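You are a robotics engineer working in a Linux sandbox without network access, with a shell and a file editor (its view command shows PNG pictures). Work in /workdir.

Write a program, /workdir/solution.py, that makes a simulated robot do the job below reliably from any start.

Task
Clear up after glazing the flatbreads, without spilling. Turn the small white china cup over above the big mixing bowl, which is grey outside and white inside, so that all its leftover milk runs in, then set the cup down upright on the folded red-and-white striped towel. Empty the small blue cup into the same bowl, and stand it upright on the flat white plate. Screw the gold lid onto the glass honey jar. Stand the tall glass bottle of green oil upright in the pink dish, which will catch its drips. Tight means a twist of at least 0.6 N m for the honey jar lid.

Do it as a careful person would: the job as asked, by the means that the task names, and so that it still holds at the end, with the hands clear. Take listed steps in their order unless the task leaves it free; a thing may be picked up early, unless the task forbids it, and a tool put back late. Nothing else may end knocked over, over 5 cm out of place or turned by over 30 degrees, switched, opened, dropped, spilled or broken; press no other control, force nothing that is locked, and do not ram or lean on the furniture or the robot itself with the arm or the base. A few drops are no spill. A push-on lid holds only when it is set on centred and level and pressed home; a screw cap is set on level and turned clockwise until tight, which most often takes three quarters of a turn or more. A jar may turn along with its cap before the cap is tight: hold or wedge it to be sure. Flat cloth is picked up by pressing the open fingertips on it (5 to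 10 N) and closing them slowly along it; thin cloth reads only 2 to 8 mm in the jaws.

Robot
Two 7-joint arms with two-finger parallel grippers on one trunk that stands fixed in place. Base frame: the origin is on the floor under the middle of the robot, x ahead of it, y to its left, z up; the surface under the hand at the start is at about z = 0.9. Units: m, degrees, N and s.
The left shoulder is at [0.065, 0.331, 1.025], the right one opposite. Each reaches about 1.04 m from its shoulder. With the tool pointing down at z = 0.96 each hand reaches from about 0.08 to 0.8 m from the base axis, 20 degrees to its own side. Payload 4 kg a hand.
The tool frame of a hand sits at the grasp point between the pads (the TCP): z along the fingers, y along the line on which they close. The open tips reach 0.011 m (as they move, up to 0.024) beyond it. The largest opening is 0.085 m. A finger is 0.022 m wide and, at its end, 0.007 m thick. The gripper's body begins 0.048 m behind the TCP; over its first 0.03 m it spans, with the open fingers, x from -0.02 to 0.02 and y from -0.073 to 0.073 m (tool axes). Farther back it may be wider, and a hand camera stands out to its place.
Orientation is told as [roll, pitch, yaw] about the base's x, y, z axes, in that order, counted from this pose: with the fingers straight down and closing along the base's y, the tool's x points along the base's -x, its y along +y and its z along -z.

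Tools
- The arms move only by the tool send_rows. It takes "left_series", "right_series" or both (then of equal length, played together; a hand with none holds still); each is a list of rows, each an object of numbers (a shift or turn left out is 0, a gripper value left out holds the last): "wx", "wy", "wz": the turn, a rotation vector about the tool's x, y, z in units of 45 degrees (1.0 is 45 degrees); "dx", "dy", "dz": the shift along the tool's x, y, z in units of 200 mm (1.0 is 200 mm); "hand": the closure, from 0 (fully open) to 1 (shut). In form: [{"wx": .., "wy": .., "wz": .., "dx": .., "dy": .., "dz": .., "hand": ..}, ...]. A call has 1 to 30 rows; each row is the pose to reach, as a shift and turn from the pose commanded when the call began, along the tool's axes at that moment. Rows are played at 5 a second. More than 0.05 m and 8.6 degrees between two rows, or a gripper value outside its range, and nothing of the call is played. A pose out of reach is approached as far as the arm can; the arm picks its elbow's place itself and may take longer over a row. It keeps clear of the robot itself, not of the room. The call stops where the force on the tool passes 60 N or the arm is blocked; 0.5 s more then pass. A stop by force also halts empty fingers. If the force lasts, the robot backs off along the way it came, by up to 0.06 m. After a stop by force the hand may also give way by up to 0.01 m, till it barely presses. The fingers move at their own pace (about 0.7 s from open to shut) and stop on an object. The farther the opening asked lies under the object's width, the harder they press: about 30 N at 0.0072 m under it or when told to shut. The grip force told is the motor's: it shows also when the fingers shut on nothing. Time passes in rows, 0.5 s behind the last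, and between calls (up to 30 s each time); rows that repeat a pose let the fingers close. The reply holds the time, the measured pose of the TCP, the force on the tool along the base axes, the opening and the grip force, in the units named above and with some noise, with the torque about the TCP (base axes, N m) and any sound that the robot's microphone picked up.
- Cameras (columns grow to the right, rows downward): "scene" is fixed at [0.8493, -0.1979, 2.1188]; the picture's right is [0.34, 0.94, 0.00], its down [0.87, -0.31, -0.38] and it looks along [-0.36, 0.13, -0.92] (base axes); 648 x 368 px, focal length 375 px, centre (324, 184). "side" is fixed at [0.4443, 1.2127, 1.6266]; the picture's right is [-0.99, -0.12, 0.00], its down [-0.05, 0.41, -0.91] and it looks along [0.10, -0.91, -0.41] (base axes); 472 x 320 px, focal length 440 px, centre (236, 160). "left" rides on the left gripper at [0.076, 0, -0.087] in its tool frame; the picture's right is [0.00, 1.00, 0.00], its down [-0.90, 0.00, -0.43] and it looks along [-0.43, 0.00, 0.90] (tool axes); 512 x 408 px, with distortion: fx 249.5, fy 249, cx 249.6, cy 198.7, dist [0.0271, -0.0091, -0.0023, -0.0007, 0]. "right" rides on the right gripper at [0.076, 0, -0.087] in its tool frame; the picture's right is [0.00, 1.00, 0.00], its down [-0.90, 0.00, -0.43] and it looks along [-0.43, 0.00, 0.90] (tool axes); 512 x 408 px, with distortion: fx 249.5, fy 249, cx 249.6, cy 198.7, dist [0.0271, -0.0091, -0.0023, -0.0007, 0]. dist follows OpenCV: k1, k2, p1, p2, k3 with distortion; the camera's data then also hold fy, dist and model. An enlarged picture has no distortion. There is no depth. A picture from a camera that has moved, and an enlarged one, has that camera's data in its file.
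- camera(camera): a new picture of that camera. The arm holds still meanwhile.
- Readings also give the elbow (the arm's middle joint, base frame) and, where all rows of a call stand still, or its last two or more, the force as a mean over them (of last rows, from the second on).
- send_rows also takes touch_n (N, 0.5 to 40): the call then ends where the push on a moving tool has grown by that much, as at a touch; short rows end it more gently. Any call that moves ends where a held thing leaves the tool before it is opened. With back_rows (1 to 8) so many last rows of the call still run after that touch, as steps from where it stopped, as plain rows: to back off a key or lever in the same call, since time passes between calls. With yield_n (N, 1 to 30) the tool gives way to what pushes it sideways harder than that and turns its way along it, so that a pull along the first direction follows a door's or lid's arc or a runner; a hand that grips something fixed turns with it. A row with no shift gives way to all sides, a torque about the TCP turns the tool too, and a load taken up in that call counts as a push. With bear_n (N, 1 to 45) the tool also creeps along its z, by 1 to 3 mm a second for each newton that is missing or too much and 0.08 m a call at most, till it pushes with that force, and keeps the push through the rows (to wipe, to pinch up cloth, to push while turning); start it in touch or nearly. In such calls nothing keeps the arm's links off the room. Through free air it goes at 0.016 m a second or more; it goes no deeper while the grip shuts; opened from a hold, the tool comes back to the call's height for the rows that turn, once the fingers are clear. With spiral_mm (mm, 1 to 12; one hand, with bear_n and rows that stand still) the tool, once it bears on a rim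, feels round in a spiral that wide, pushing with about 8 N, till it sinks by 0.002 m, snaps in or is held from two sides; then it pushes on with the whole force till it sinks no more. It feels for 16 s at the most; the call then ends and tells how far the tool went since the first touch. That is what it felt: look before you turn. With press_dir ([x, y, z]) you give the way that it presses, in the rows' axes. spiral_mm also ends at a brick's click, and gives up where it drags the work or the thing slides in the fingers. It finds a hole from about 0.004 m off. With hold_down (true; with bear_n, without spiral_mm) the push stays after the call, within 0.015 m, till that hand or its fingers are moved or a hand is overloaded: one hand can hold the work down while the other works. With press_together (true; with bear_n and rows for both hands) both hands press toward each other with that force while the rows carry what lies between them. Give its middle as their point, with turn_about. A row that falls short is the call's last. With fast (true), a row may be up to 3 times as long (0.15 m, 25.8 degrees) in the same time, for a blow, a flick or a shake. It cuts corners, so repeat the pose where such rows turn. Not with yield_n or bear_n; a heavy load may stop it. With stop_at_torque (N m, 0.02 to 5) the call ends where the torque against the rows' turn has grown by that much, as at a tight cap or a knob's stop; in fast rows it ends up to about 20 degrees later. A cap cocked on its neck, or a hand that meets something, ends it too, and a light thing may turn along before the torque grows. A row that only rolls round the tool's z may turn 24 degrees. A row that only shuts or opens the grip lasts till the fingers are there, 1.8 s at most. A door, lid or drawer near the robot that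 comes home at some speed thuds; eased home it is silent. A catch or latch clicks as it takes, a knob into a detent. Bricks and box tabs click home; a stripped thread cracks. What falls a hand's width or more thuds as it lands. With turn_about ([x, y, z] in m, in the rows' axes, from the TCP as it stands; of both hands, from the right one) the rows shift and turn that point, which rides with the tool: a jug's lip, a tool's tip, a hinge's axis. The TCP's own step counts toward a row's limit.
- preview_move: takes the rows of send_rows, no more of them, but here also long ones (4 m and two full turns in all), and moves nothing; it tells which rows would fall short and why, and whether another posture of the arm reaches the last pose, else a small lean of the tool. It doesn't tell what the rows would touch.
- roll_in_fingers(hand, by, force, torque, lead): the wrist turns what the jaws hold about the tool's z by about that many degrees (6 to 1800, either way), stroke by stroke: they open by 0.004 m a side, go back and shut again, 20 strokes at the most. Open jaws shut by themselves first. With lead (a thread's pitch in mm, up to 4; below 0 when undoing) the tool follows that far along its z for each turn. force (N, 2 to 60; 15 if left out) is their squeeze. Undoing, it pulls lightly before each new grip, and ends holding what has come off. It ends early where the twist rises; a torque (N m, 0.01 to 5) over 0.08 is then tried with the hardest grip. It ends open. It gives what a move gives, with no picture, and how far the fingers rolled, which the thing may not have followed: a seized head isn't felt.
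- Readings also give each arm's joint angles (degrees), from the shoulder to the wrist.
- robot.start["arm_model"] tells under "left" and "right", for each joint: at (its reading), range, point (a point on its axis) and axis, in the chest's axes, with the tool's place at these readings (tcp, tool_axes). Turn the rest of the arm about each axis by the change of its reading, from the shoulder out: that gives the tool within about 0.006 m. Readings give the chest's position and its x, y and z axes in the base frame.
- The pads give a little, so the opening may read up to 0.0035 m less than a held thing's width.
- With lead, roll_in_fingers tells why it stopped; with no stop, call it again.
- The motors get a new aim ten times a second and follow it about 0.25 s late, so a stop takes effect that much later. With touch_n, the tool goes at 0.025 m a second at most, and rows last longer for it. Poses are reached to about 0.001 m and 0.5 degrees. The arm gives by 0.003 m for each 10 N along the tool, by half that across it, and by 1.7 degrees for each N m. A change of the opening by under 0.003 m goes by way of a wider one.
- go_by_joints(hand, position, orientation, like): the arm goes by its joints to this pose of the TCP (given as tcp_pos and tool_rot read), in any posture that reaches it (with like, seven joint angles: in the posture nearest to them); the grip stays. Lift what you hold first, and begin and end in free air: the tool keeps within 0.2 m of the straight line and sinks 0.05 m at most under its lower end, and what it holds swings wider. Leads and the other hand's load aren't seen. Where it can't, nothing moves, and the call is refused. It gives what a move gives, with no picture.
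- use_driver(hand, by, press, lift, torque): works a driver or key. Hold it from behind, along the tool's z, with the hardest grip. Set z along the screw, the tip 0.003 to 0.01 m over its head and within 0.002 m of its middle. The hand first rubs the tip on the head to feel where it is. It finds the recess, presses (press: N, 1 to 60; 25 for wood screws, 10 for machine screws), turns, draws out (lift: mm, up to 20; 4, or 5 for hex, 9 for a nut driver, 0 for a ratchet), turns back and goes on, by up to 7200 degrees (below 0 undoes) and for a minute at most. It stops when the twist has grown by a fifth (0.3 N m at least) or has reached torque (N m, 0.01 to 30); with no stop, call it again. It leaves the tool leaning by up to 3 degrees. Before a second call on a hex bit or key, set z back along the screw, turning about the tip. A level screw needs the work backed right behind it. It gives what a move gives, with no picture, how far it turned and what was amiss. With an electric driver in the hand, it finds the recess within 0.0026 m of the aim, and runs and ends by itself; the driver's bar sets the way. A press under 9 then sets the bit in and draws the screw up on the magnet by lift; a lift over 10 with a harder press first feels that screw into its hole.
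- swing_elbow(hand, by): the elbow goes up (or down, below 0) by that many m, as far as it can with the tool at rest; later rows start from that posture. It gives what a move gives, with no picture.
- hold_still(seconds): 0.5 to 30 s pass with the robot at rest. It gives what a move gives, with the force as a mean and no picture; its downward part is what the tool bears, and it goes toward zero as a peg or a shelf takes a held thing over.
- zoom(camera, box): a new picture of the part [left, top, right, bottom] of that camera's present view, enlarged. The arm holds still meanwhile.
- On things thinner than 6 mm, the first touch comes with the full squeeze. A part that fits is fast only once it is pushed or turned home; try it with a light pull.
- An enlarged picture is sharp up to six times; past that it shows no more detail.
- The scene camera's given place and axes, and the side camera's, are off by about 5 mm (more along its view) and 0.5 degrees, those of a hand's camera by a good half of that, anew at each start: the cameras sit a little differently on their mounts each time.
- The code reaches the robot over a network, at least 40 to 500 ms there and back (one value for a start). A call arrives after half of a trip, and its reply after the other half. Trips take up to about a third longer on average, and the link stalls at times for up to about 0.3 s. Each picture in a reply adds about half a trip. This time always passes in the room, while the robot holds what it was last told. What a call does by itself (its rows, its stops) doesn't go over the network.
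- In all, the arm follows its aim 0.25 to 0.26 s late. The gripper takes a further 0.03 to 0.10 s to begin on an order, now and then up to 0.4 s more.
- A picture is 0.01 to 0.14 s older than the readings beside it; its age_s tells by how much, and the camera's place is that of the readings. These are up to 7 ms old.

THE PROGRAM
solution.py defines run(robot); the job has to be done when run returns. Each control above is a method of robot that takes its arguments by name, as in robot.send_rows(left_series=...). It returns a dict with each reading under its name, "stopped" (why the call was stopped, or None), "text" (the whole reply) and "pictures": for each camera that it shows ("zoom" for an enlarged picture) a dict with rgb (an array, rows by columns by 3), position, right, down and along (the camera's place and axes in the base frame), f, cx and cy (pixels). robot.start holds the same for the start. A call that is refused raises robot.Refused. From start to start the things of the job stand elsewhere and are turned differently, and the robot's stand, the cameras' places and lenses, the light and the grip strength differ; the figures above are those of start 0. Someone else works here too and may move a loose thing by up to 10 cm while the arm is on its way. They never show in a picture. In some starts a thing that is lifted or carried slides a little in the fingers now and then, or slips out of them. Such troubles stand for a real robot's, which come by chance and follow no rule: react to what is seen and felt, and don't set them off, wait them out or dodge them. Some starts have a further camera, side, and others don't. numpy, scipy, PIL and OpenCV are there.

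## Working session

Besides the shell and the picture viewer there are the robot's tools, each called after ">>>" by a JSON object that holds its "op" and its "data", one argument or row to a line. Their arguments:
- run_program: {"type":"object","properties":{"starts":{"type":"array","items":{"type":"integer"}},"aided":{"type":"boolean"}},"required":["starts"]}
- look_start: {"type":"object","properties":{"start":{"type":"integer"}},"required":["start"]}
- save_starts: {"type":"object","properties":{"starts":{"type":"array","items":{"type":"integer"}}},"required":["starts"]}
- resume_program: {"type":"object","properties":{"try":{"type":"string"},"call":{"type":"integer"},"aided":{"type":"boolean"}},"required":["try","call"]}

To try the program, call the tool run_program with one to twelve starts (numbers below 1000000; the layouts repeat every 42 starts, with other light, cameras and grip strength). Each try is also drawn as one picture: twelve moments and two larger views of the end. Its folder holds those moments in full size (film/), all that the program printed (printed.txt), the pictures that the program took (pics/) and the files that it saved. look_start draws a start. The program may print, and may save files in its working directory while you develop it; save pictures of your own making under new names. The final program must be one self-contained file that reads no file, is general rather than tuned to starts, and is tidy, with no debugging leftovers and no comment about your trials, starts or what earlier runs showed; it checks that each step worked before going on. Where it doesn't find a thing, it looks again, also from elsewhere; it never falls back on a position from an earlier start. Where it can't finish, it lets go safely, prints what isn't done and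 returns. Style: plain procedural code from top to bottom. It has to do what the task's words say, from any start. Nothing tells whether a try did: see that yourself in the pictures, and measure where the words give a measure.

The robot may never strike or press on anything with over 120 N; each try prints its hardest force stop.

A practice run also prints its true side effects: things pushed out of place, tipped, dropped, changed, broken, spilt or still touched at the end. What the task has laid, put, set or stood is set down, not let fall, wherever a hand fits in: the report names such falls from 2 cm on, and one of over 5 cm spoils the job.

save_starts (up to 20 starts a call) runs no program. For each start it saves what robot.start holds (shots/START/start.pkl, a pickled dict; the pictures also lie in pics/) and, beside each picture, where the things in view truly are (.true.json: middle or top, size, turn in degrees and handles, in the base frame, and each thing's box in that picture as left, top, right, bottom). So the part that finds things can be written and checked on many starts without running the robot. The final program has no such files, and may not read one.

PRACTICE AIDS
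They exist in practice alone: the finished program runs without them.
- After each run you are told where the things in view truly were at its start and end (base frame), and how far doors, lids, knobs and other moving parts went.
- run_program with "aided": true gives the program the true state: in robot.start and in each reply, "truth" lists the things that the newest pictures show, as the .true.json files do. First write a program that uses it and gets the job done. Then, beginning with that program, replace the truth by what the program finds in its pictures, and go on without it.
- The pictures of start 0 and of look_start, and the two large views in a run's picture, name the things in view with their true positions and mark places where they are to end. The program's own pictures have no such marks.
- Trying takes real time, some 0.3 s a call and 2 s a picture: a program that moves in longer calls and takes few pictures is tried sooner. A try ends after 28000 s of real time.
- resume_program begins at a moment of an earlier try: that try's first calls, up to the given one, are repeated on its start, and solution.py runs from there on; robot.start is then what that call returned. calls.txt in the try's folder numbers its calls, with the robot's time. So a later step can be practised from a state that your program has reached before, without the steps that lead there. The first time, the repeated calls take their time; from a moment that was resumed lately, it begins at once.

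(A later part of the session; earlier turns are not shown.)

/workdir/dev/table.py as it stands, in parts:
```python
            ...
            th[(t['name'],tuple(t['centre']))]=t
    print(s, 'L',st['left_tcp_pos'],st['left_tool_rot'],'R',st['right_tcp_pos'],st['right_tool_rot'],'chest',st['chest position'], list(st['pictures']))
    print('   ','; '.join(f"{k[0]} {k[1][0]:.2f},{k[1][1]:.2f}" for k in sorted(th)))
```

```bash
cd /workdir; cat > dev/mont.py <<'E'
import sys,pickle,cv2,numpy as np
cam=sys.argv[1]; out=sys.argv[2]; ncol=int(sys.argv[3]); ss=[int(a) for a in sys.argv[4:]]
ims=[]
for s in ss:
    st=pickle.load(open(f'shots/{s}/start.pkl','rb'))
    im=st['pictures'][cam]['rgb'][:,:,::-1].copy()
    cv2.putText(im,str(s),(5,20),0,0.7,(0,255,255),2)
    ims.append(im)
h=max(i.shape[0] for i in ims); w=max(i.shape[1] for i in ims)
M=np.zeros((h*((len(ims)+ncol-1)//ncol),w*ncol,3),np.uint8)
for k,i in enumerate(ims): M[(k//ncol)*h:(k//ncol)*h+i.shape[0],(k%ncol)*w:(k%ncol)*w+i.shape[1]]=i
cv2.imwrite(out,M)
E
mkdir -p v; python3 dev/mont.py scene v/m1.png 3 0 1 2 3 4 5 6 7 8 9 10 11; python3 - <<'E'
import pickle,json,glob,numpy as np
for s in range(0,60,3):
    st=pickle.load(open(f'/workdir/shots/{s}/start.pkl','rb'))
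    p=st['pictures']['scene']; q=st['pictures']['left']
    print(s,p['position'],p['along'],p['f'],p['rgb'].shape,q['f'],q['rgb'].shape, st['pictures']['side']['position'])
sz={}
for f in glob.glob('/workdir/shots/*/pics/*.true.json'):
    for t in json.load(open(f))['things']:
        sz.setdefault(t['name'],set()).add((tuple(t['size']),tuple(t['foot_top_z'])))
for k,v in sz.items(): print(k,sorted(v))
E
```

```text
0 [ 0.8493 -0.1979  2.1188] [-0.3618  0.1299 -0.9232] 375.3 (368, 648, 3) 249.5 (408, 512, 3) [0.4443 1.2127 1.6266]
3 [0.7471 0.1691 2.1594] [-0.2044 -0.1021 -0.9735] 331.7 (368, 648, 3) 249.5 (408, 512, 3) [ 0.4941 -1.0506  1.3309]
6 [0.5343 0.2172 2.2474] [-0.0641 -0.0876 -0.9941] 241.2 (368, 648, 3) 249.5 (408, 512, 3) [-0.5436 -1.9149  1.76  ]
9 [ 0.8412 -0.0257  2.1561] [-0.1951  0.1475 -0.9696] 401.0 (368, 648, 3) 249.5 (408, 512, 3) [ 0.6684 -0.9344  1.5394]
12 [0.8645 0.2356 2.1229] [-0.2921 -0.085  -0.9526] 319.7 (368, 648, 3) 249.5 (408, 512, 3) [ 1.063  -0.8151  1.3845]
15 [ 0.6878 -0.2412  2.2727] [-0.205   0.211  -0.9557] 431.4 (368, 648, 3) 249.5 (408, 512, 3) [-0.4808  1.4987  1.5766]
18 [0.3815 0.0759 2.2208] [ 0.0983 -0.1182 -0.9881] 345.7 (368, 648, 3) 249.5 (408, 512, 3) [ 1.0414 -0.9581  1.3235]
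21 [ 0.6692 -0.2667  2.1519] [-0.2356  0.2371 -0.9425] 462.0 (368, 648, 3) 249.5 (408, 512, 3) [-0.0869 -0.8422  1.3971]
24 [ 0.6394 -0.275   2.1409] [-0.1456  0.2238 -0.9637] 416.6 (368, 648, 3) 249.5 (408, 512, 3) [ 1.0657 -0.9235  1.3166]
27 [0.8076 0.0485 2.2021] [-0.2133 -0.161  -0.9636] 275.4 (368, 648, 3) 249.5 (408, 512, 3) [ 0.7607 -1.2943  1.4939]
30 [ 0.6326 -0.2185  2.2507] [-0.0082  0.2107 -0.9775] 320.4 (368, 648, 3) 249.5 (408, 512, 3) [ 0.9482 -1.0135  1.4723]
33 [0.6526 0.3559 2.2064] [-0.1568 -0.237  -0.9588] 281.8 (368, 648, 3) 249.5 (408, 512, 3) [ 1.3874 -0.7206  1.4417]
36 [ 0.5042 -0.2643  2.1999] [-0.0117  0.2984 -0.9544] 376.2 (368, 648, 3) 249.5 (408, 512, 3) [0.637  1.0664 1.5872]
39 [0.7911 0.2098 2.2652] [-0.1664 -0.0817 -0.9827] 286.8 (368, 648, 3) 249.5 (408, 512, 3) [-0.2739  2.0651  2.055 ]
42 [ 6.8530e-01 -4.0000e-04  2.1652e+00] [-0.1813 -0.0402 -0.9826] 328.5 (368, 648, 3) 249.5 (408, 512, 3) [0.443  0.9336 1.3171]
45 [ 0.6294 -0.0519  2.1967] [-0.1831  0.1327 -0.9741] 407.3 (368, 648, 3) 249.5 (408, 512, 3) [ 0.8944 -0.9132  1.514 ]
48 [ 0.5903 -0.0688  2.24  ] [-0.0908  0.163  -0.9824] 441.6 (368, 648, 3) 249.5 (408, 512, 3) [-0.6097  0.9574  1.454 ]
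51 [ 0.9232 -0.1083  2.1198] [-0.2705  0.188  -0.9442] 418.1 (368, 648, 3) 249.5 (408, 512, 3) [ 0.6541 -0.978   1.4123]
54 [ 0.4129 -0.2544  2.1513] [ 0.0529  0.3205 -0.9458] 374.1 (368, 648, 3) 249.5 (408, 512, 3) [ 1.0994 -0.7392  1.522 ]
57 [ 0.6313 -0.1384  2.2915] [-0.162   0.1278 -0.9785] 432.0 (368, 648, 3) 249.5 (408, 512, 3) [-0.4627  1.4808  1.6723]
ramekin [((0.09, 0.088, 0.046), (0.9, 0.946))]
stoneware mixing bowl [((0.26, 0.256, 0.125), (0.9, 1.025))]
folded tea towel [((0.158, 0.164, 0.017), (0.899, 0.917))]
side plate [((0.2, 0.197, 0.02), (0.9, 0.92))]
honey jar [((0.07, 0.07, 0.096), (0.9, 0.996))]
olive oil bottle [((0.092, 0.09, 0.392), (0.9, 1.292))]
deep dish [((0.148, 0.144, 0.041), (0.9, 0.941))]
honey jar lid [((0.06, 0.059, 0.014), (0.9, 0.914))]
red dough scraper [((0.154, 0.098, 0.006), (0.9, 0.906))]
```

View /workdir/v/m1.png

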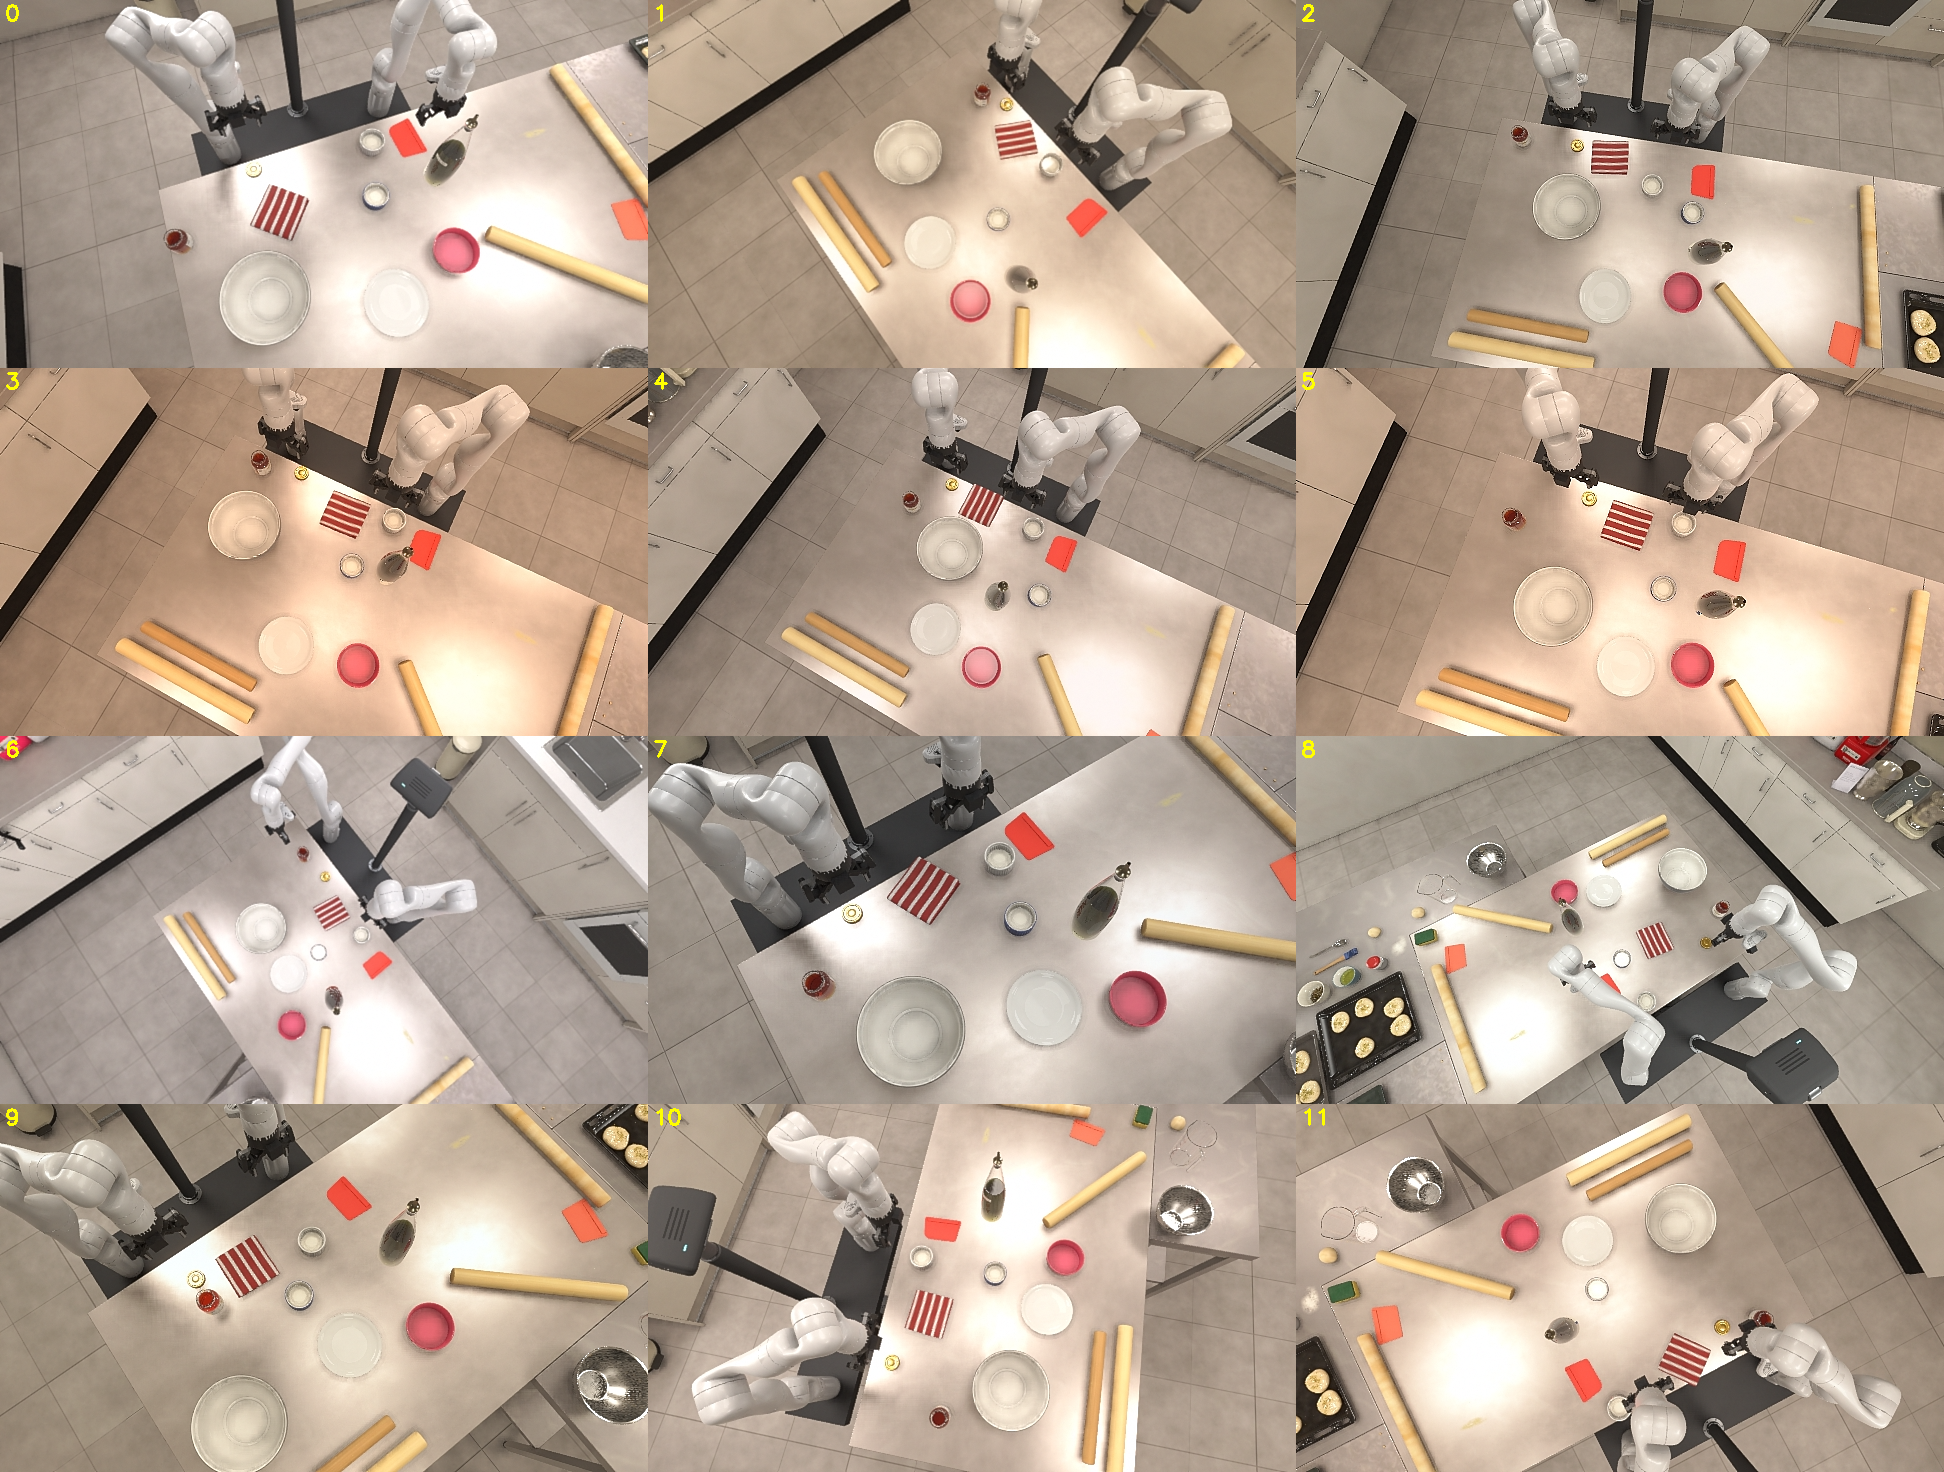

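```bash
cd /workdir; cat > solution.py <<'E'
import numpy as np, cv2, json
from scipy.spatial.transform import Rotation as Rot
def proj(p,X):
    d=np.asarray(X)-p['position']
    return np.array([p['cx']+p['f']*(d@p['right'])/(d@p['along']),p['cy']+p['f']*(d@p['down'])/(d@p['along'])])
def run(robot):
    st=robot.start
    print(st.keys())
    print(st['truth'])
    for cam in ('side','scene'):
        p=st['pictures'][cam]
        tr=st['truth']
        things=tr['things'] if isinstance(tr,dict) and 'things' in tr else tr
        for t in things:
            if 'scraper' in t['name']: continue
            c=np.array(t['centre']); u=proj(p,c)
            r=max(t['size'])*0.7*p['f']/((c-p['position'])@p['along'])
            h,w=p['rgb'].shape[:2]
            box=[max(0,u[0]-r),max(0,u[1]-r),min(w,u[0]+r),min(h,u[1]+r)]
            try:
                o=robot.zoom(camera=cam,box=[int(b) for b in box])
                z=o['pictures']['zoom']
                print(cam,t['name'],[int(b) for b in box],{k:(v if k!='rgb' else v.shape) for k,v in z.items()},o['time'])
            except robot.Refused as e: print('refused',e)
    print(o['text'])
    o=robot.send_rows(right_series=[{'dz':0.05},{'dz':0.1}])
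    print(o['text'], list(o['pictures']), list(o))
    o=robot.preview_move(right_series=[{'dx':-2},{'dx':-5}])
    print(o)
E
```

```text
(no output)
```

>>> {"op": "run_program", "data": {
  "starts": [1],
  "aided": true
}}

```text
start 1: the program crashed; ended at 0 s after 1 calls; force stops 0; side effects: none; picture: runs/004_start1/film.png
truly, at the start (base frame, m): ramekin middle [0.286, 0.123, 0.923], turned -86.0 degrees; stoneware mixing bowl middle [0.709, -0.246, 0.962], turned -5.0 degrees; folded tea towel middle [0.318, -0.054, 0.908], turned 60.0 degrees; ramekin middle [0.596, 0.16, 0.923], turned 0.0 degrees; side plate middle [0.854, 0.062, 0.91], turned 70.0 degrees; honey jar middle [0.309, -0.288, 0.948], turned 77.0 degrees; olive oil bottle middle [0.68, 0.369, 1.096], turned -110.0 degrees; deep dish middle [0.865, 0.324, 0.92], turned -176.0 degrees; honey jar lid middle [0.244, -0.2, 0.907], turned 180.0 degrees; red dough scraper middle [0.311, 0.366, 0.903], turned -177.0 degrees
truly, at the end (base frame, m): ramekin middle [0.286, 0.123, 0.923], turned -86.0 degrees; stoneware mixing bowl middle [0.709, -0.246, 0.962], turned -5.0 degrees; folded tea towel middle [0.318, -0.054, 0.908], turned 60.0 degrees; ramekin middle [0.596, 0.16, 0.923], turned 0.0 degrees; side plate middle [0.854, 0.062, 0.91], turned 70.0 degrees; honey jar middle [0.309, -0.288, 0.948], turned 77.0 degrees; olive oil bottle middle [0.68, 0.369, 1.096], turned -110.0 degrees; deep dish middle [0.865, 0.324, 0.92], turned -176.0 degrees; honey jar lid middle [0.244, -0.2, 0.907], turned 180.0 degrees; red dough scraper middle [0.311, 0.366, 0.903], turned -177.0 degrees
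dict_keys(['stopped', 'text', 'time', 'left_tcp_pos', 'left_tool_rot', 'left_contact_force', 'left_ft_torque', 'left_gripper_width', 'left_grip_force', 'left_joint angles', 'left_elbow', 'right_tcp_pos', 'right_tool_rot', 'right_contact_force', 'right_ft_torque', 'right_gripper_width', 'right_grip_force', 'right_joint angles', 'right_elbow', 'chest position', 'chest axes', 'truth', 'pictures', 'arm_model'])
[{'name': 'ramekin', 'centre': [0.286, 0.123, 0.923], 'size': [0.09, 0.088, 0.046], 'yaw': -86.0, 'tilt': 0, 'foot_top_z': [0.9, 0.946]}, {'name': 'stoneware mixing bowl', 'centre': [0.709, -0.246, 0.962], 'size': [0.26, 0.256, 0.125], 'yaw': -5.0, 'tilt': 0, 'foot_top_z': [0.9, 1.025]}, {'name': 'folded tea towel', 'centre': [0.318, -0.054, 0.908], 'size': [0.158, 0.164, 0.017], 'yaw': 60.0, 'tilt': 0, 'foot_top_z': [0.899, 0.917]}, {'name': 'ramekin', 'centre': [0.596, 0.16, 0.923], 'size': [0.09, 0.088, 0.046], 'yaw': 0.0, 'tilt': 0, 'foot_top_z': [0.9, 0.946]}, {'name': 'side plate', 'centre': [0.854, 0.062, 0.91], 'size': [0.2, 0.197, 0.02], 'yaw': 70.0, 'tilt': 0, 'foot_top_z': [0.9, 0.92]}, {'name': 'honey jar', 'centre': [0.309, -0.288, 0.948], 'size': [0.07, 0.07, 0.096], 'yaw': 77.0, 'tilt': 0, 'foot_top_z': [0.9, 0.996]}, {'name': 'olive oil bottle', 'centre': [0.68, 0.369, 1.096], 'size': [0.092, 0.09, 0.392], 'yaw': -110.0, 'tilt': 0, 'foot_top_z': [0.9, 1.292]}, {'name': 'deep dish', 'centre': [0.865, 0.324, 0.92], 'size': [0.148, 0.144, 0.041], 'yaw': -176.0, 'tilt': 0, 'foot_top_z': [0.9, 0.941]}, {'name': 'honey jar lid', 'centre': [0.244, -0.2, 0.907], 'size': [0.06, 0.059, 0.014], 'yaw': 180.0, 'tilt': 0, 'foot_top_z': [0.9, 0.914]}, {'name': 'red dough scraper', 'centre': [0.311, 0.366, 0.903], 'size': [0.154, 0.098, 0.006], 'yaw': -177.0, 'tilt':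 0, 'foot_top_z': [0.9, 0.906]}]
Traceback (most recent call last):
  File "solution.py", line 23, in run
    print(cam,t['name'],[int(b) for b in box],{k:(v if k!='rgb' else v.shape) for k,v in z.items()},o['time'])
                                                                                                    ~^^^^^^^^
KeyError: 'time'
```

```bash
cd /workdir; sed -i "s/,o\['time'\])/,list(o))/" solution.py; ls runs/004_start1 runs/004_start1/pics
```

```text
runs/004_start1:
calls.txt
film
film.png
pics
printed.txt
solution.py

runs/004_start1/pics:
000_left.json
000_left.png
000_right.json
000_right.png
000_scene.json
000_scene.png
000_side.json
000_side.png
001_zoom.json
001_zoom.png
```

>>> {"op": "run_program", "data": {
  "starts": [1],
  "aided": true
}}

```text
start 1: the program ran to its end; ended at 2 s after 20 calls; force stops 0; side effects: none; picture: runs/005_start1/film.png
truly, at the start (base frame, m): ramekin middle [0.286, 0.123, 0.923], turned -86.0 degrees; stoneware mixing bowl middle [0.709, -0.246, 0.962], turned -5.0 degrees; folded tea towel middle [0.318, -0.054, 0.908], turned 60.0 degrees; ramekin middle [0.596, 0.16, 0.923], turned 0.0 degrees; side plate middle [0.854, 0.062, 0.91], turned 70.0 degrees; honey jar middle [0.309, -0.288, 0.948], turned 77.0 degrees; olive oil bottle middle [0.68, 0.369, 1.096], turned -110.0 degrees; deep dish middle [0.865, 0.324, 0.92], turned -176.0 degrees; honey jar lid middle [0.244, -0.2, 0.907], turned 180.0 degrees; red dough scraper middle [0.311, 0.366, 0.903], turned -177.0 degrees
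truly, at the end (base frame, m): ramekin middle [0.286, 0.123, 0.923], turned -86.0 degrees; stoneware mixing bowl middle [0.709, -0.246, 0.962], turned -5.0 degrees; folded tea towel middle [0.318, -0.054, 0.908], turned 60.0 degrees; ramekin middle [0.596, 0.16, 0.923], turned 0.0 degrees; side plate middle [0.854, 0.062, 0.91], turned 70.0 degrees; honey jar middle [0.309, -0.288, 0.948], turned 77.0 degrees; olive oil bottle middle [0.68, 0.369, 1.096], turned -110.0 degrees; deep dish middle [0.865, 0.324, 0.92], turned -176.0 degrees; honey jar lid middle [0.244, -0.2, 0.907], turned 180.0 degrees; red dough scraper middle [0.311, 0.366, 0.903], turned -177.0 degrees
4, 1.5, 113.3, 146.1]
right_elbow: [0.1099, -0.3135, 1.4426]
right joints allow a turn about the tool's z of: [320.0, -30.0]
chest position: [-0.0001, 0.0001, 1.0249]
chest axes: [[1.0, 0.0, 0.0], [0.0, 1.0, 0.0], [0.0, 0.0, 1.0]] [] ['stopped', 'text', 'time', 'left_tcp_pos', 'left_tool_rot', 'left_contact_force', 'left_ft_torque', 'left_gripper_width', 'left_grip_force', 'left_joint angles', 'left_elbow', 'right_tcp_pos', 'right_tool_rot', 'right_contact_force', 'right_ft_torque', 'right_gripper_width', 'right_grip_force', 'right_joint angles', 'right_elbow', "right joints allow a turn about the tool's z of", 'chest position', 'chest axes', 'truth', 'pictures']
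{'stopped': None, 'text': 'right hand would fall short: row 1, 2 (row 1: joint 6 at its end (1 is at the shoulder); short by 0.299 m and 0.0 degrees; no clear posture reaches the last pose from here)', 'right hand would fall short': 'row 1, 2 (row 1: joint 6 at its end (1 is at the shoulder); short by 0.299 m and 0.0 degrees; no clear posture reaches the last pose from here)', 'truth': [{'name': 'ramekin', 'centre': [0.286, 0.123, 0.923], 'size': [0.09, 0.088, 0.046], 'yaw': -86.0, 'tilt': 0, 'foot_top_z': [0.9, 0.946]}, {'name': 'stoneware mixing bowl', 'centre': [0.709, -0.246, 0.962], 'size': [0.26, 0.256, 0.125], 'yaw': -5.0, 'tilt': 0, 'foot_top_z': [0.9, 1.025]}, {'name': 'folded tea towel', 'centre': [0.318, -0.054, 0.908], 'size': [0.158, 0.164, 0.017], 'yaw': 60.0, 'tilt': 0, 'foot_top_z': [0.899, 0.917]}, {'name': 'ramekin', 'centre': [0.596, 0.16, 0.923], 'size': [0.09, 0.088, 0.046], 'yaw': 0.0, 'tilt': 0, 'foot_top_z': [0.9, 0.946]}, {'name': 'side plate', 'centre': [0.854, 0.062, 0.91], 'size': [0.2, 0.197, 0.02], 'yaw': 70.0, 'tilt': 0, 'foot_top_z': [0.9, 0.92]}, {'name': 'honey jar', 'centre': [0.309, -0.288, 0.948], 'size': [0.07, 0.07, 0.096], 'yaw': 77.0, 'tilt': 0, 'foot_top_z': [0.9, 0.996]}, {'name': 'olive oil bottle', 'centre': [0.68, 0.369, 1.096], 'size': [0.092, 0.09, 0.392], 'yaw': -110.0, 'tilt': 0, 'foot_top_z': [0.9, 1.292]}, {'name': 'deep dish', 'centre': [0.865, 0.324, 0.92], 'size': [0.148, 0.144, 0.041], 'yaw': -176.0, 'tilt': 0, 'foot_top_z': [0.9, 0.941]}, {'name': 'honey jar lid', 'centre': [0.244, -0.2, 0.907], 'size': [0.06, 0.059, 0.014], 'yaw': 180.0, 'tilt': 0, 'foot_top_z': [0.9, 0.914]}, {'name': 'red dough scraper', 'centre': [0.311, 0.366, 0.903], 'size': [0.154, 0.098, 0.006], 'yaw': -177.0, 'tilt': 0, 'foot_top_z': [0.9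, 0.906]}], 'pictures': {}}
```

```bash
cd /workdir; cut -c1-420 runs/005_start1/printed.txt | sed -n 3,60p; cat runs/005_start1/calls.txt | tail -5; cat > dev/grid.py <<'E'
import sys,cv2,numpy as np,os
out=sys.argv[1]; ncol=int(sys.argv[2]); H=int(sys.argv[3]); fs=sys.argv[4:]
ims=[]
for f in fs:
    im=cv2.imread(f); s=H/im.shape[0]
    im=cv2.resize(im,None,fx=s,fy=s,interpolation=cv2.INTER_AREA if s<1 else cv2.INTER_CUBIC)
    cv2.putText(im,os.path.basename(f)[:-4],(3,14),0,0.45,(0,255,255),1)
    ims.append(im)
h=max(i.shape[0] for i in ims); w=max(i.shape[1] for i in ims)
M=np.zeros((h*((len(ims)+ncol-1)//ncol),w*ncol,3),np.uint8)
for k,i in enumerate(ims): M[(k//ncol)*h:(k//ncol)*h+i.shape[0],(k%ncol)*w:(k%ncol)*w+i.shape[1]]=i
cv2.imwrite(out,M)
E
python3 dev/grid.py v/a.png 5 360 runs/005_start1/pics/0*zoom.png
```

```text
side ramekin [189, 174, 224, 210] {'position': array([ 1.4803, -0.3755,  1.3002]), 'right': array([0.4583, 0.8888, 0.    ]), 'down': array([ 0.1751, -0.0903, -0.9804]), 'along': array([-0.8714,  0.4493, -0.197 ]), 'f': 3341.0, 'cx': 498.2, 'cy': -124.4, 'age_s': 0.036, 'rgb': (320, 472, 3)} ['stopped', 'text', '8.89 times; it has an f, cx and cy of its own', 'truth', 'pictures']
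side stoneware mixing bowl [37, 161, 209, 320] {'position': array([ 1.4803, -0.3755,  1.3002]), 'right': array([0.4583, 0.8888, 0.    ]), 'down': array([ 0.1751, -0.0903, -0.9804]), 'along': array([-0.8714,  0.4493, -0.197 ]), 'f': 756.5, 'cx': 463.4, 'cy': -2.0, 'age_s': 0.049, 'rgb': (320, 472, 3)} ['stopped', 'text', '2.01 times; it has an f, cx and cy of its own', 'truth', 'pictures']
side folded tea towel [125, 171, 195, 241] {'position': array([ 1.4803, -0.3755,  1.3002]), 'right': array([0.4583, 0.8888, 0.    ]), 'down': array([ 0.1751, -0.0903, -0.9804]), 'along': array([-0.8714,  0.4493, -0.197 ]), 'f': 1718.2, 'cx': 583.4, 'cy': -50.3, 'age_s': 0.053, 'rgb': (320, 472, 3)} ['stopped', 'text', '4.57 times; it has an f, cx and cy of its own', 'truth', 'pictures']
side ramekin [238, 195, 282, 239] {'position': array([ 1.4803, -0.3755,  1.3002]), 'right': array([0.4583, 0.8888, 0.    ]), 'down': array([ 0.1751, -0.0903, -0.9804]), 'along': array([-0.8714,  0.4493, -0.197 ]), 'f': 2733.5, 'cx': 61.5, 'cy': -254.5, 'age_s': 0.032, 'rgb': (320, 472, 3)} ['stopped', 'text', '7.27 times; it has an f, cx and cy of its own', 'truth', 'pictures']
side side plate [218, 202, 346, 320] {'position': array([ 1.4803, -0.3755,  1.3002]), 'right': array([0.4583, 0.8888, 0.    ]), 'down': array([ 0.1751, -0.0903, -0.9804]), 'along': array([-0.8714,  0.4493, -0.197 ]), 'f': 1019.3, 'cx': 111.3, 'cy': -113.9, 'age_s': 0.045, 'rgb': (320, 472, 3)} ['stopped', 'text', '2.71 times; it has an f, cx and cy of its own', 'truth', 'pictures']
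side honey jar [60, 181, 105, 226] {'position': array([ 1.4803, -0.3755,  1.3002]), 'right': array([0.4583, 0.8888, 0.    ]), 'down': array([ 0.1751, -0.0903, -0.9804]), 'along': array([-0.8714,  0.4493, -0.197 ]), 'f': 2672.8, 'cx': 1327.6, 'cy': -149.3, 'age_s': 0.048, 'rgb': (320, 472, 3)} ['stopped', 'text', '7.11 times; it has an f, cx and cy of its own', 'truth', 'pictures']
side olive oil bottle [243, 61, 435, 253] {'position': array([ 1.4803, -0.3755,  1.3002]), 'right': array([0.4583, 0.8888, 0.    ]), 'down': array([ 0.1751, -0.0903, -0.9804]), 'along': array([-0.8714,  0.4493, -0.197 ]), 'f': 626.4, 'cx': 78.7, 'cy': 165.0, 'age_s': 0.028, 'rgb': (320, 472, 3)} ['stopped', 'text', '1.67 times; it has an f, cx and cy of its own', 'truth', 'pictures']
side deep dish [331, 199, 416, 284] {'position': array([ 1.4803, -0.3755,  1.3002]), 'right': array([0.4583, 0.8888, 0.    ]), 'down': array([ 0.1751, -0.0903, -0.9804]), 'along': array([-0.8714,  0.4493, -0.197 ]), 'f': 1415.0, 'cx': -281.6, 'cy': -146.8, 'age_s': 0.041, 'rgb': (320, 472, 3)} ['stopped', 'text', '3.76 times; it has an f, cx and cy of its own', 'truth', 'pictures']
side honey jar lid [98, 193, 123, 219] {'position': array([ 1.4803, -0.3755,  1.3002]), 'right': array([0.4583, 0.8888, 0.    ]), 'down': array([ 0.1751, -0.0903, -0.9804]), 'along': array([-0.8714,  0.4493, -0.197 ]), 'f': 4626.0, 'cx': 1780.6, 'cy': -406.2, 'age_s': 0.044, 'rgb': (320, 472, 3)} ['stopped', 'text', '12.31 times; it has an f, cx and cy of its own', 'truth', 'pictures']
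scene ramekin [386, 148, 417, 179] {'position': array([0.7675, 0.2207, 2.1572]), 'right': array([-0.7834,  0.6215,  0.    ]), 'down': array([ 0.6047,  0.7623, -0.2307]), 'along': array([-0.1434, -0.1807, -0.973 ]), 'f': 3756.2, 'cx': -596.0, 'cy': 427.4, 'age_s': 0.045, 'rgb': (368, 648, 3)} ['stopped', 'text', '11.87 times; it has an f, cx and cy of its own', 'truth', 'pictures']
scene stoneware mixing bowl [216, 109, 308, 200] {'position': array([0.7675, 0.2207, 2.1572]), 'right': array([-0.7834,  0.6215,  0.    ]), 'down': array([ 0.6047,  0.7623, -0.2307]), 'along': array([-0.1434, -0.1807, -0.973 ]), 'f': 1279.6, 'cx': 574.7, 'cy': 303.3, 'age_s': 0.025, 'rgb': (368, 648, 3)} ['stopped', 'text', '4.04 times; it has an f, cx and cy of its own', 'truth', 'pictures']
scene folded tea towel [339, 110, 394, 165] {'position': array([0.7675, 0.2207, 2.1572]), 'right': array([-0.7834,  0.6215,  0.    ]), 'down': array([ 0.6047,  0.7623, -0.2307]), 'along': array([-0.1434, -0.1807, -0.973 ]), 'f': 2117.2, 'cx': 39.6, 'cy': 495.1, 'age_s': 0.038, 'rgb': (368, 648, 3)} ['stopped', 'text', '6.69 times; it has an f, cx and cy of its own', 'truth', 'pictures']
scene ramekin [332, 202, 364, 234] {'position': array([0.7675, 0.2207, 2.1572]), 'right': array([-0.7834,  0.6215,  0.    ]), 'down': array([ 0.6047,  0.7623, -0.2307]), 'along': array([-0.1434, -0.1807, -0.973 ]), 'f': 3638.9, 'cx': 48.0, 'cy': -207.0, 'age_s': 0.051, 'rgb': (368, 648, 3)} ['stopped', 'text', '11.50 times; it has an f, cx and cy of its own', 'truth', 'pictures']
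scene side plate [245, 204, 317, 276] {'position': array([0.7675, 0.2207, 2.1572]), 'right': array([-0.7834,  0.6215,  0.    ]), 'down': array([ 0.6047,  0.7623, -0.2307]), 'along': array([-0.1434, -0.1807, -0.973 ]), 'f': 1617.3, 'cx': 543.8, 'cy': -102.2, 'age_s': 0.03, 'rgb': (368, 648, 3)} ['stopped', 'text', '5.11 times; it has an f, cx and cy of its own', 'truth', 'pictures']
scene honey jar [318, 76, 350, 108] {'position': array([0.7675, 0.2207, 2.1572]), 'right': array([-0.7834,  0.6215,  0.    ]), 'down': array([ 0.6047,  0.7623, -0.2307]), 'along': array([-0.1434, -0.1807, -0.973 ]), 'f': 3638.9, 'cx': 209.0, 'cy': 1242.0, 'age_s': 0.034, 'rgb': (368, 648, 3)} ['stopped', 'text', '11.50 times; it has an f, cx and cy of its own', 'truth', 'pictures']
scene olive oil bottle [288, 193, 459, 364] {'position': array([0.7675, 0.2207, 2.1572]), 'right': array([-0.7834,  0.6215,  0.    ]), 'down': array([ 0.6047,  0.7623, -0.2307]), 'along': array([-0.1434, -0.1807, -0.973 ]), 'f': 681.0, 'cx': 217.5, 'cy': -19.4, 'age_s': 0.047, 'rgb': (368, 648, 3)} ['stopped', 'text', '2.15 times; it has an f, cx and cy of its own', 'truth', 'pictures']
scene deep dish [292, 270, 348, 326] {'position': array([0.7675, 0.2207, 2.1572]), 'right': array([-0.7834,  0.6215,  0.    ]), 'down': array([ 0.6047,  0.7623, -0.2307]), 'along': array([-0.1434, -0.1807, -0.973 ]), 'f': 2079.3, 'cx': 350.3, 'cy': -565.1, 'age_s': 0.026, 'rgb': (368, 648, 3)} ['stopped', 'text', '6.57 times; it has an f, cx and cy of its own', 'truth', 'pictures']
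scene honey jar lid [348, 93, 368, 113] {'position': array([0.7675, 0.2207, 2.1572]), 'right': array([-0.7834,  0.6215,  0.    ]), 'down': array([ 0.6047,  0.7623, -0.2307]), 'along': array([-0.1434, -0.1807, -0.973 ]), 'f': 5062.8, 'cx': -220.0, 'cy': 1480.0, 'age_s': 0.039, 'rgb': (368, 648, 3)} ['stopped', 'text', '16.00 times; it has an f, cx and cy of its own', 'truth', 'pictures']
16.00 times; it has an f, cx and cy of its own
time: 2.4
left_tcp_pos: [0.3441, 0.1519, 1.2759]
left_tool_rot: [0.0, 0.0, -0.1]
left_contact_force: [-0.1, 0.9, -0.6]
left_ft_torque: [-0.01, 0.0, 0.0]
left_gripper_width: 0.0851
left_grip_force: 0.1
left_joint angles: [25.5, 7.9, -8.3, 55.0, 1.3, 117.2, 146.9]
left_elbow: [0.1137, 0.3097, 1.4426]
right_tcp_pos: [0.3461, -0.147, 1.2574]
right_tool_rot: [0.0, 0.0, 0.0]
right_contact_force: [-0.3, -0.8, -0.1]
right_ft_torque: [-0.01, -0.02, 0.01]
right_gripper_width: 0.0853
right_grip_force: 0.0
right_joint angles: [24.1, 7.4, -10.4, 59.4, 1.5, 113.3, 146.1]
right_elbow: [0.1099, -0.3135, 1.4426]
right joints allow a turn about the tool's z of: [320.0, -30.0]
chest position: [-0.0001, 0.0001, 1.0249]
chest axes: [[1.0, 0.0, 0.0], [0.0, 1.0, 0.0], [0.0, 0.0, 1.0]] [] ['stopped', 'text', 'time', 'left_tcp_pos', 'left_tool_rot', 'left_contact_force', 'left_ft_torque', 'left_gripper_width', 'left_grip_force', 'left_joint angles', 'left_elbow', 'right_tcp_pos', 'right_tool_rot', 'right_contact_force', 'right_ft_torque', 'right_gripper_width', 'right_grip_force', 'right_joint angles', 'right_elbow', "right joints allow
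{'stopped': None, 'text': 'right hand would fall short: row 1, 2 (row 1: joint 6 at its end (1 is at the shoulder); short by 0.299 m and 0.0 degrees; no clear posture reaches the last pose from here)', 'right hand would fall short': 'row 1, 2 (row 1: joint 6 at its end (1 is at the shoulder); short by 0.299 m and 0.0 degrees; no clear posture reaches the last pose from here)', 'truth': [{'name': 'ramekin', 'centre': 
16 1.2 s zoom
17 1.3 s zoom
18 1.4 s zoom
19 2.4 s send_rows
20 2.4 s preview_move
```

View /workdir/v/a.png

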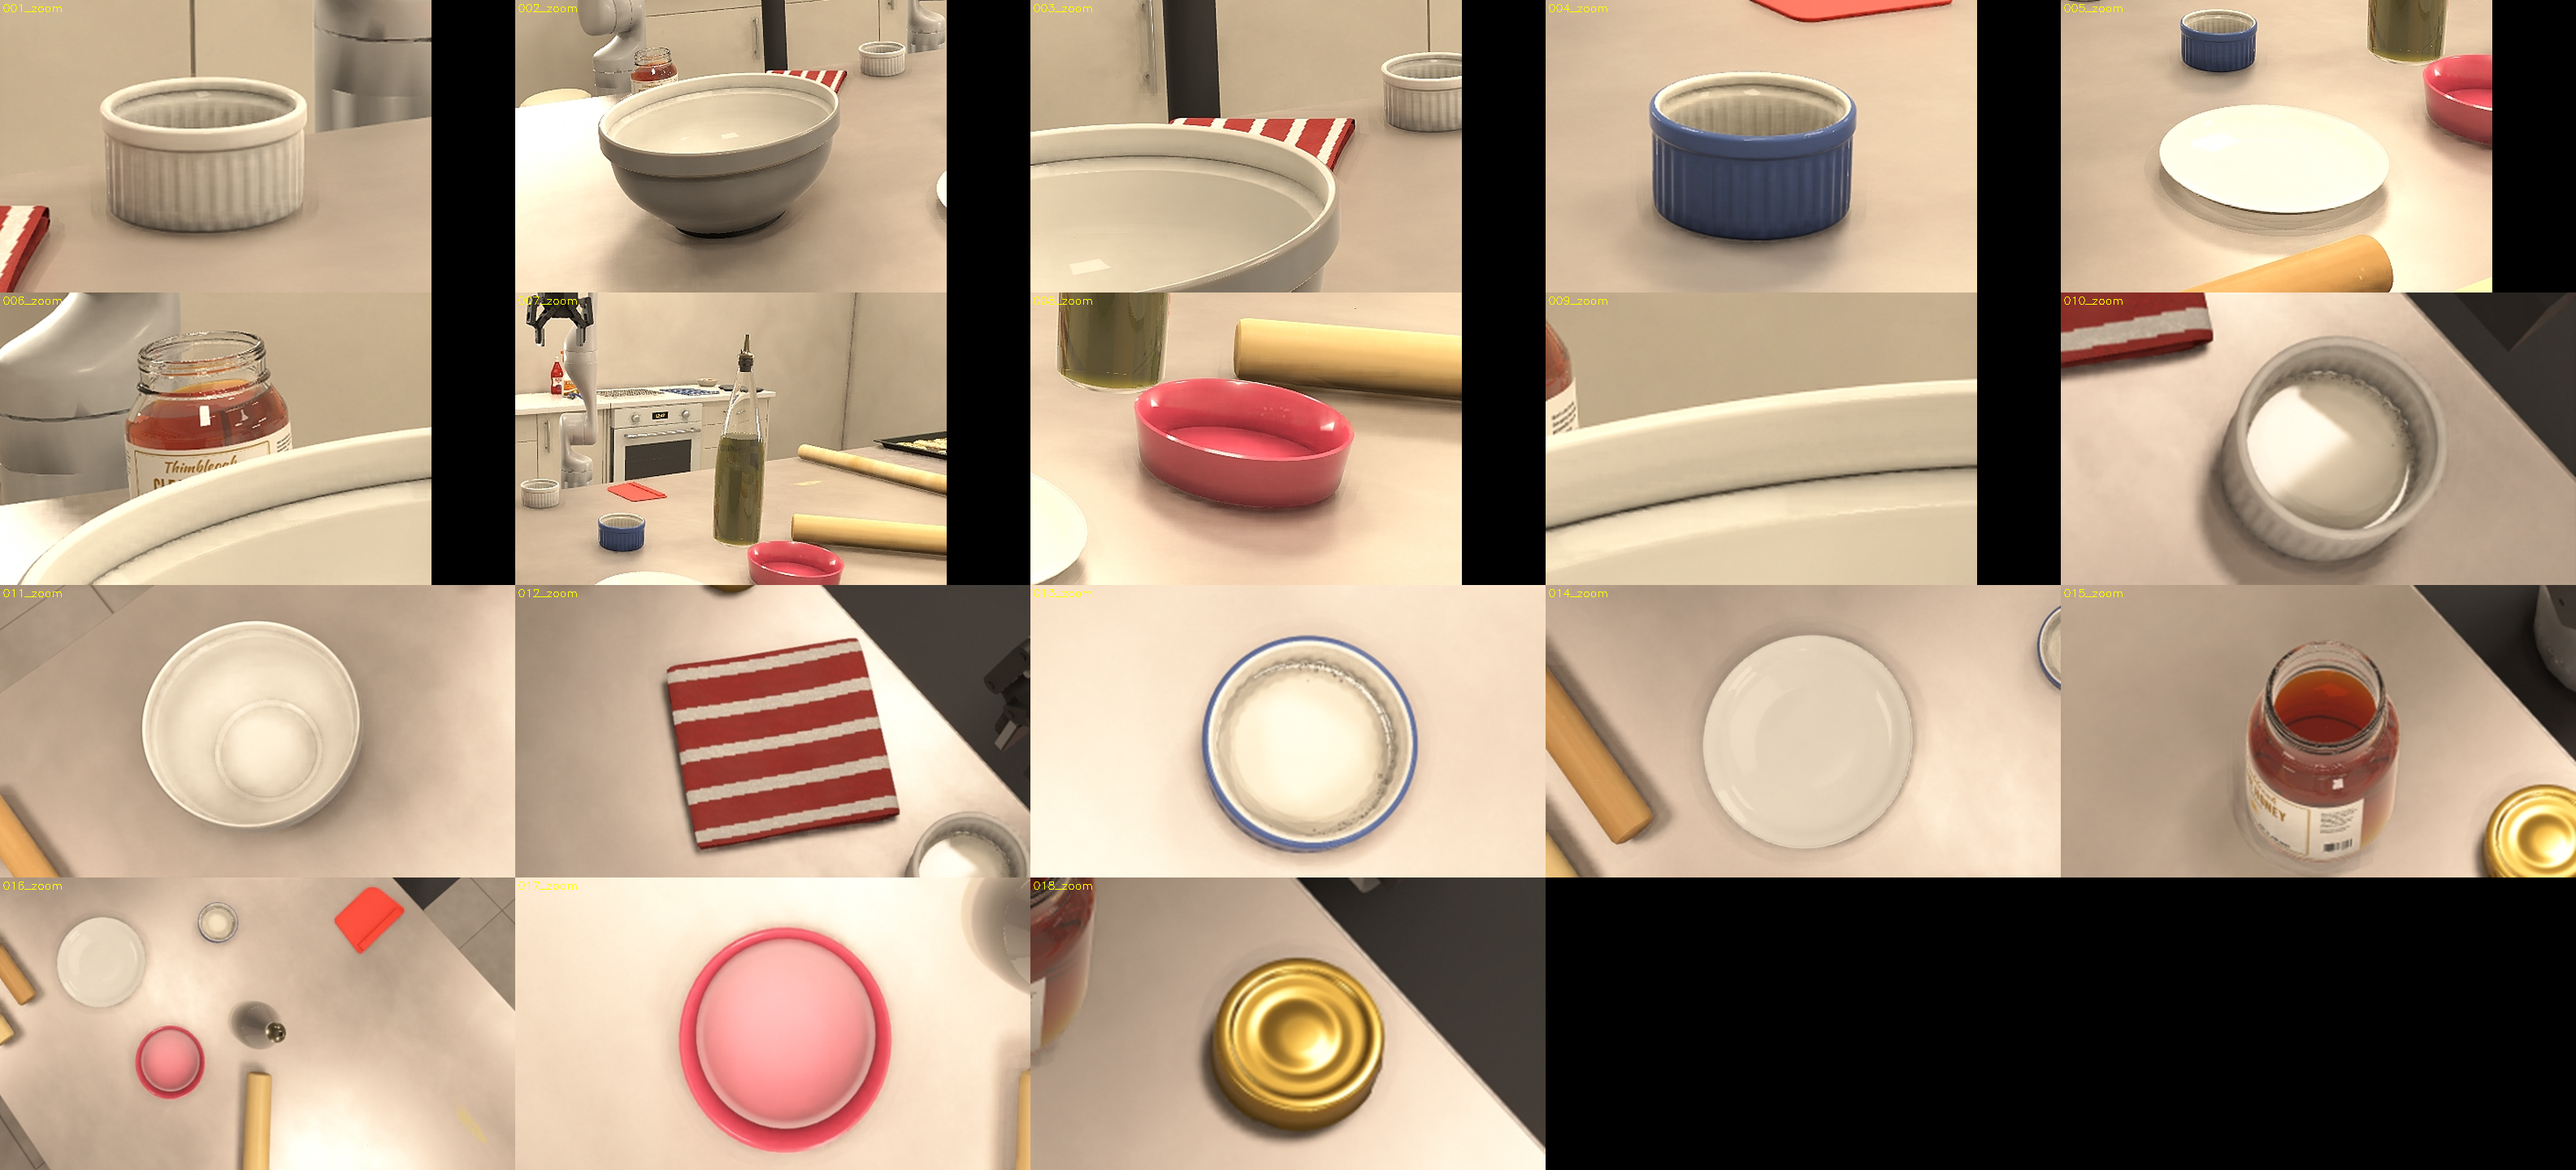

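```bash
cd /workdir; cat > dev/lib0.py <<'E'
import numpy as np, cv2, json, pickle, time
from scipy.spatial.transform import Rotation as Rot
R0=np.diag([-1.,1,-1])
S={}
LOG=[]
def note(o):
    if 'left_tcp_pos' in o:
        S['now']=o
        LOG.append({k:v for k,v in o.items() if k not in('pictures','text')})
    return o
def pose(h):
    o=S['now']
    return np.array(o[h+'_tcp_pos']),Rot.from_euler('xyz',o[h+'_tool_rot'],degrees=True).as_matrix()@R0
def rpy(R): return Rot.from_matrix(R@R0).as_euler('xyz',degrees=True).tolist()
def orient(az,lean,roll=0):
    "fingers lean from straight down toward azimuth az; camera on top/far side"
    return Rot.from_euler('ZYZ',[az,180-lean,roll+180],degrees=True).as_matrix()
def interp(a,b,step,turn):
    rv=Rot.from_matrix(a[1].T@b[1]).as_rotvec()
    n=max(1,int(np.ceil(max(np.linalg.norm(b[0]-a[0])/step,np.degrees(np.linalg.norm(rv))/turn))))
    return [(a[0]+(b[0]-a[0])*k/n,a[1]@Rot.from_rotvec(rv*k/n).as_matrix()) for k in range(1,n+1)]
def rows(h,poses,grip=None):
    p0,Ra=pose(h); out=[]
    for p,R in poses:
        d=Ra.T@(p-p0)/0.2; w=Rot.from_matrix(Ra.T@R).as_rotvec(degrees=True)/45
        r=dict(zip(('dx','dy','dz','wx','wy','wz'),map(float,[*d,*w])))
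        if grip is not None: r['hand']=grip
        out.append(r)
    return out
def play(h,ps,grip=None,n=30,**kw):
    for i in range(0,len(ps),n):
        o=note(S['robot'].send_rows(**{h+'_series':rows(h,ps[i:i+n],grip)},**kw))
        if o['stopped']: print('STOP',o['stopped']); break
    return o
def go(h,p=None,R=None,step=0.035,turn=6,grip=None,n=30,**kw):
    a=pose(h)
    b=(a[0] if p is None else np.array(p,float),a[1] if R is None else R)
    o=play(h,interp(a,b,step,turn)+[b],grip,n,**kw)
    e=pose(h)
    if np.linalg.norm(e[0]-b[0])>0.004 and not kw: print('short',h,np.round(e[0]-b[0],3),o[h+'_joint angles'],[k for k in o if k not in S['robot'].start])
    return o
def grip(h,g,n=3):
    return note(S['robot'].send_rows(**{h+'_series':[{'hand':g}]*n}))
def show(h,tag=''):
    o=S['now']
    print(tag,h,'t',o['time'],'p',o[h+'_tcp_pos'],'r',o[h+'_tool_rot'],'F',o[h+'_contact_force'],'T',o[h+'_ft_torque'],'w',o[h+'_gripper_width'],'gf',o[h+'_grip_force'],'q',o[h+'_joint angles'],{k:v for k,v in o.items() if k not in S['robot'].start and 'joints allow' not in k})
def proj(p,X):
    d=np.asarray(X)-p['position']
    return np.array([p['cx']+p['f']*(d@p['right'])/(d@p['along']),p['cy']+p['f']*(d@p['down'])/(d@p['along'])])
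def zoom_at(cam,c,rad):
    p=S['robot'].start['pictures'][cam] if cam in('scene','side') else S['robot'].camera(camera=cam)['pictures'][cam]
    c=np.array(c); u=proj(p,c); r=rad*p['f']/((c-p['position'])@p['along'])
    h,w=p['rgb'].shape[:2]
    box=[max(0,u[0]-r),max(0,u[1]-r),min(w,u[0]+r),min(h,u[1]+r)]
    try: return S['robot'].zoom(camera=cam,box=[int(b) for b in box])
    except Exception as e: print('zoom refused',e)
def truth(name,k=0,o=None):
    o=o or S['robot'].start
    return [t for t in o['truth'] if t['name']==name][k]
def run(robot):
    S['robot']=robot; note(robot.start)
    try: main(robot)
    finally: pickle.dump(LOG,open('log.pkl','wb'))
E
cat > dev/e1.py <<'E'
def main(robot):
    print(rpy(orient(180,0)), rpy(orient(0,45)))
    bottle=np.array(truth('olive oil bottle')['centre']); blue=np.array(truth('ramekin',1)['centre']); jar=np.array(truth('honey jar')['centre']); lid=np.array(truth('honey jar lid')['centre'])
    zoom_at('side',[*bottle[:2],1.23],0.07)
    zoom_at('side',[*bottle[:2],1.13],0.09)
    zoom_at('side',[*bottle[:2],0.97],0.09)
    go('left',[0.34,0.3,1.3],orient(90,0),n=5); show('left')
    go('left',[0.34,0.3,1.3],orient(0,0),n=5); show('left')
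    go('left',[0.42,0.1,1.2],orient(-90,65),n=5); show('left')
    go('right',[0.42,-0.25,1.15],orient(180,0),n=5); show('right')
    robot.camera(camera='left')
    go('right',[0.42,-0.25,1.15],orient(270,0),n=5); show('right')
    robot.camera(camera='left')
    grip('right',1); show('right')
    robot.camera(camera='left')
    robot.camera(camera='right')
    zoom_at('side',[0.42,-0.25,1.3],0.25)
    grip('right',0)
    go('right',[jar[0],jar[1],1.06],orient(270,0),n=5); show('right')
    robot.camera(camera='right')
    go('right',[lid[0],lid[1],1.06],orient(270,0),n=5); show('right')
    robot.camera(camera='right')
    go('left',[0.5,0.16,1.1],orient(-15,55),n=5); show('left')
    go('left',[0.53,0.16,0.99],orient(-15,55),n=5); show('left')
    robot.camera(camera='left')
    zoom_at('left',blue,0.06)
    robot.camera(camera='side')
    robot.camera(camera='scene')
E
cat dev/lib0.py dev/e1.py > solution.py
```

```text
(no output)
```

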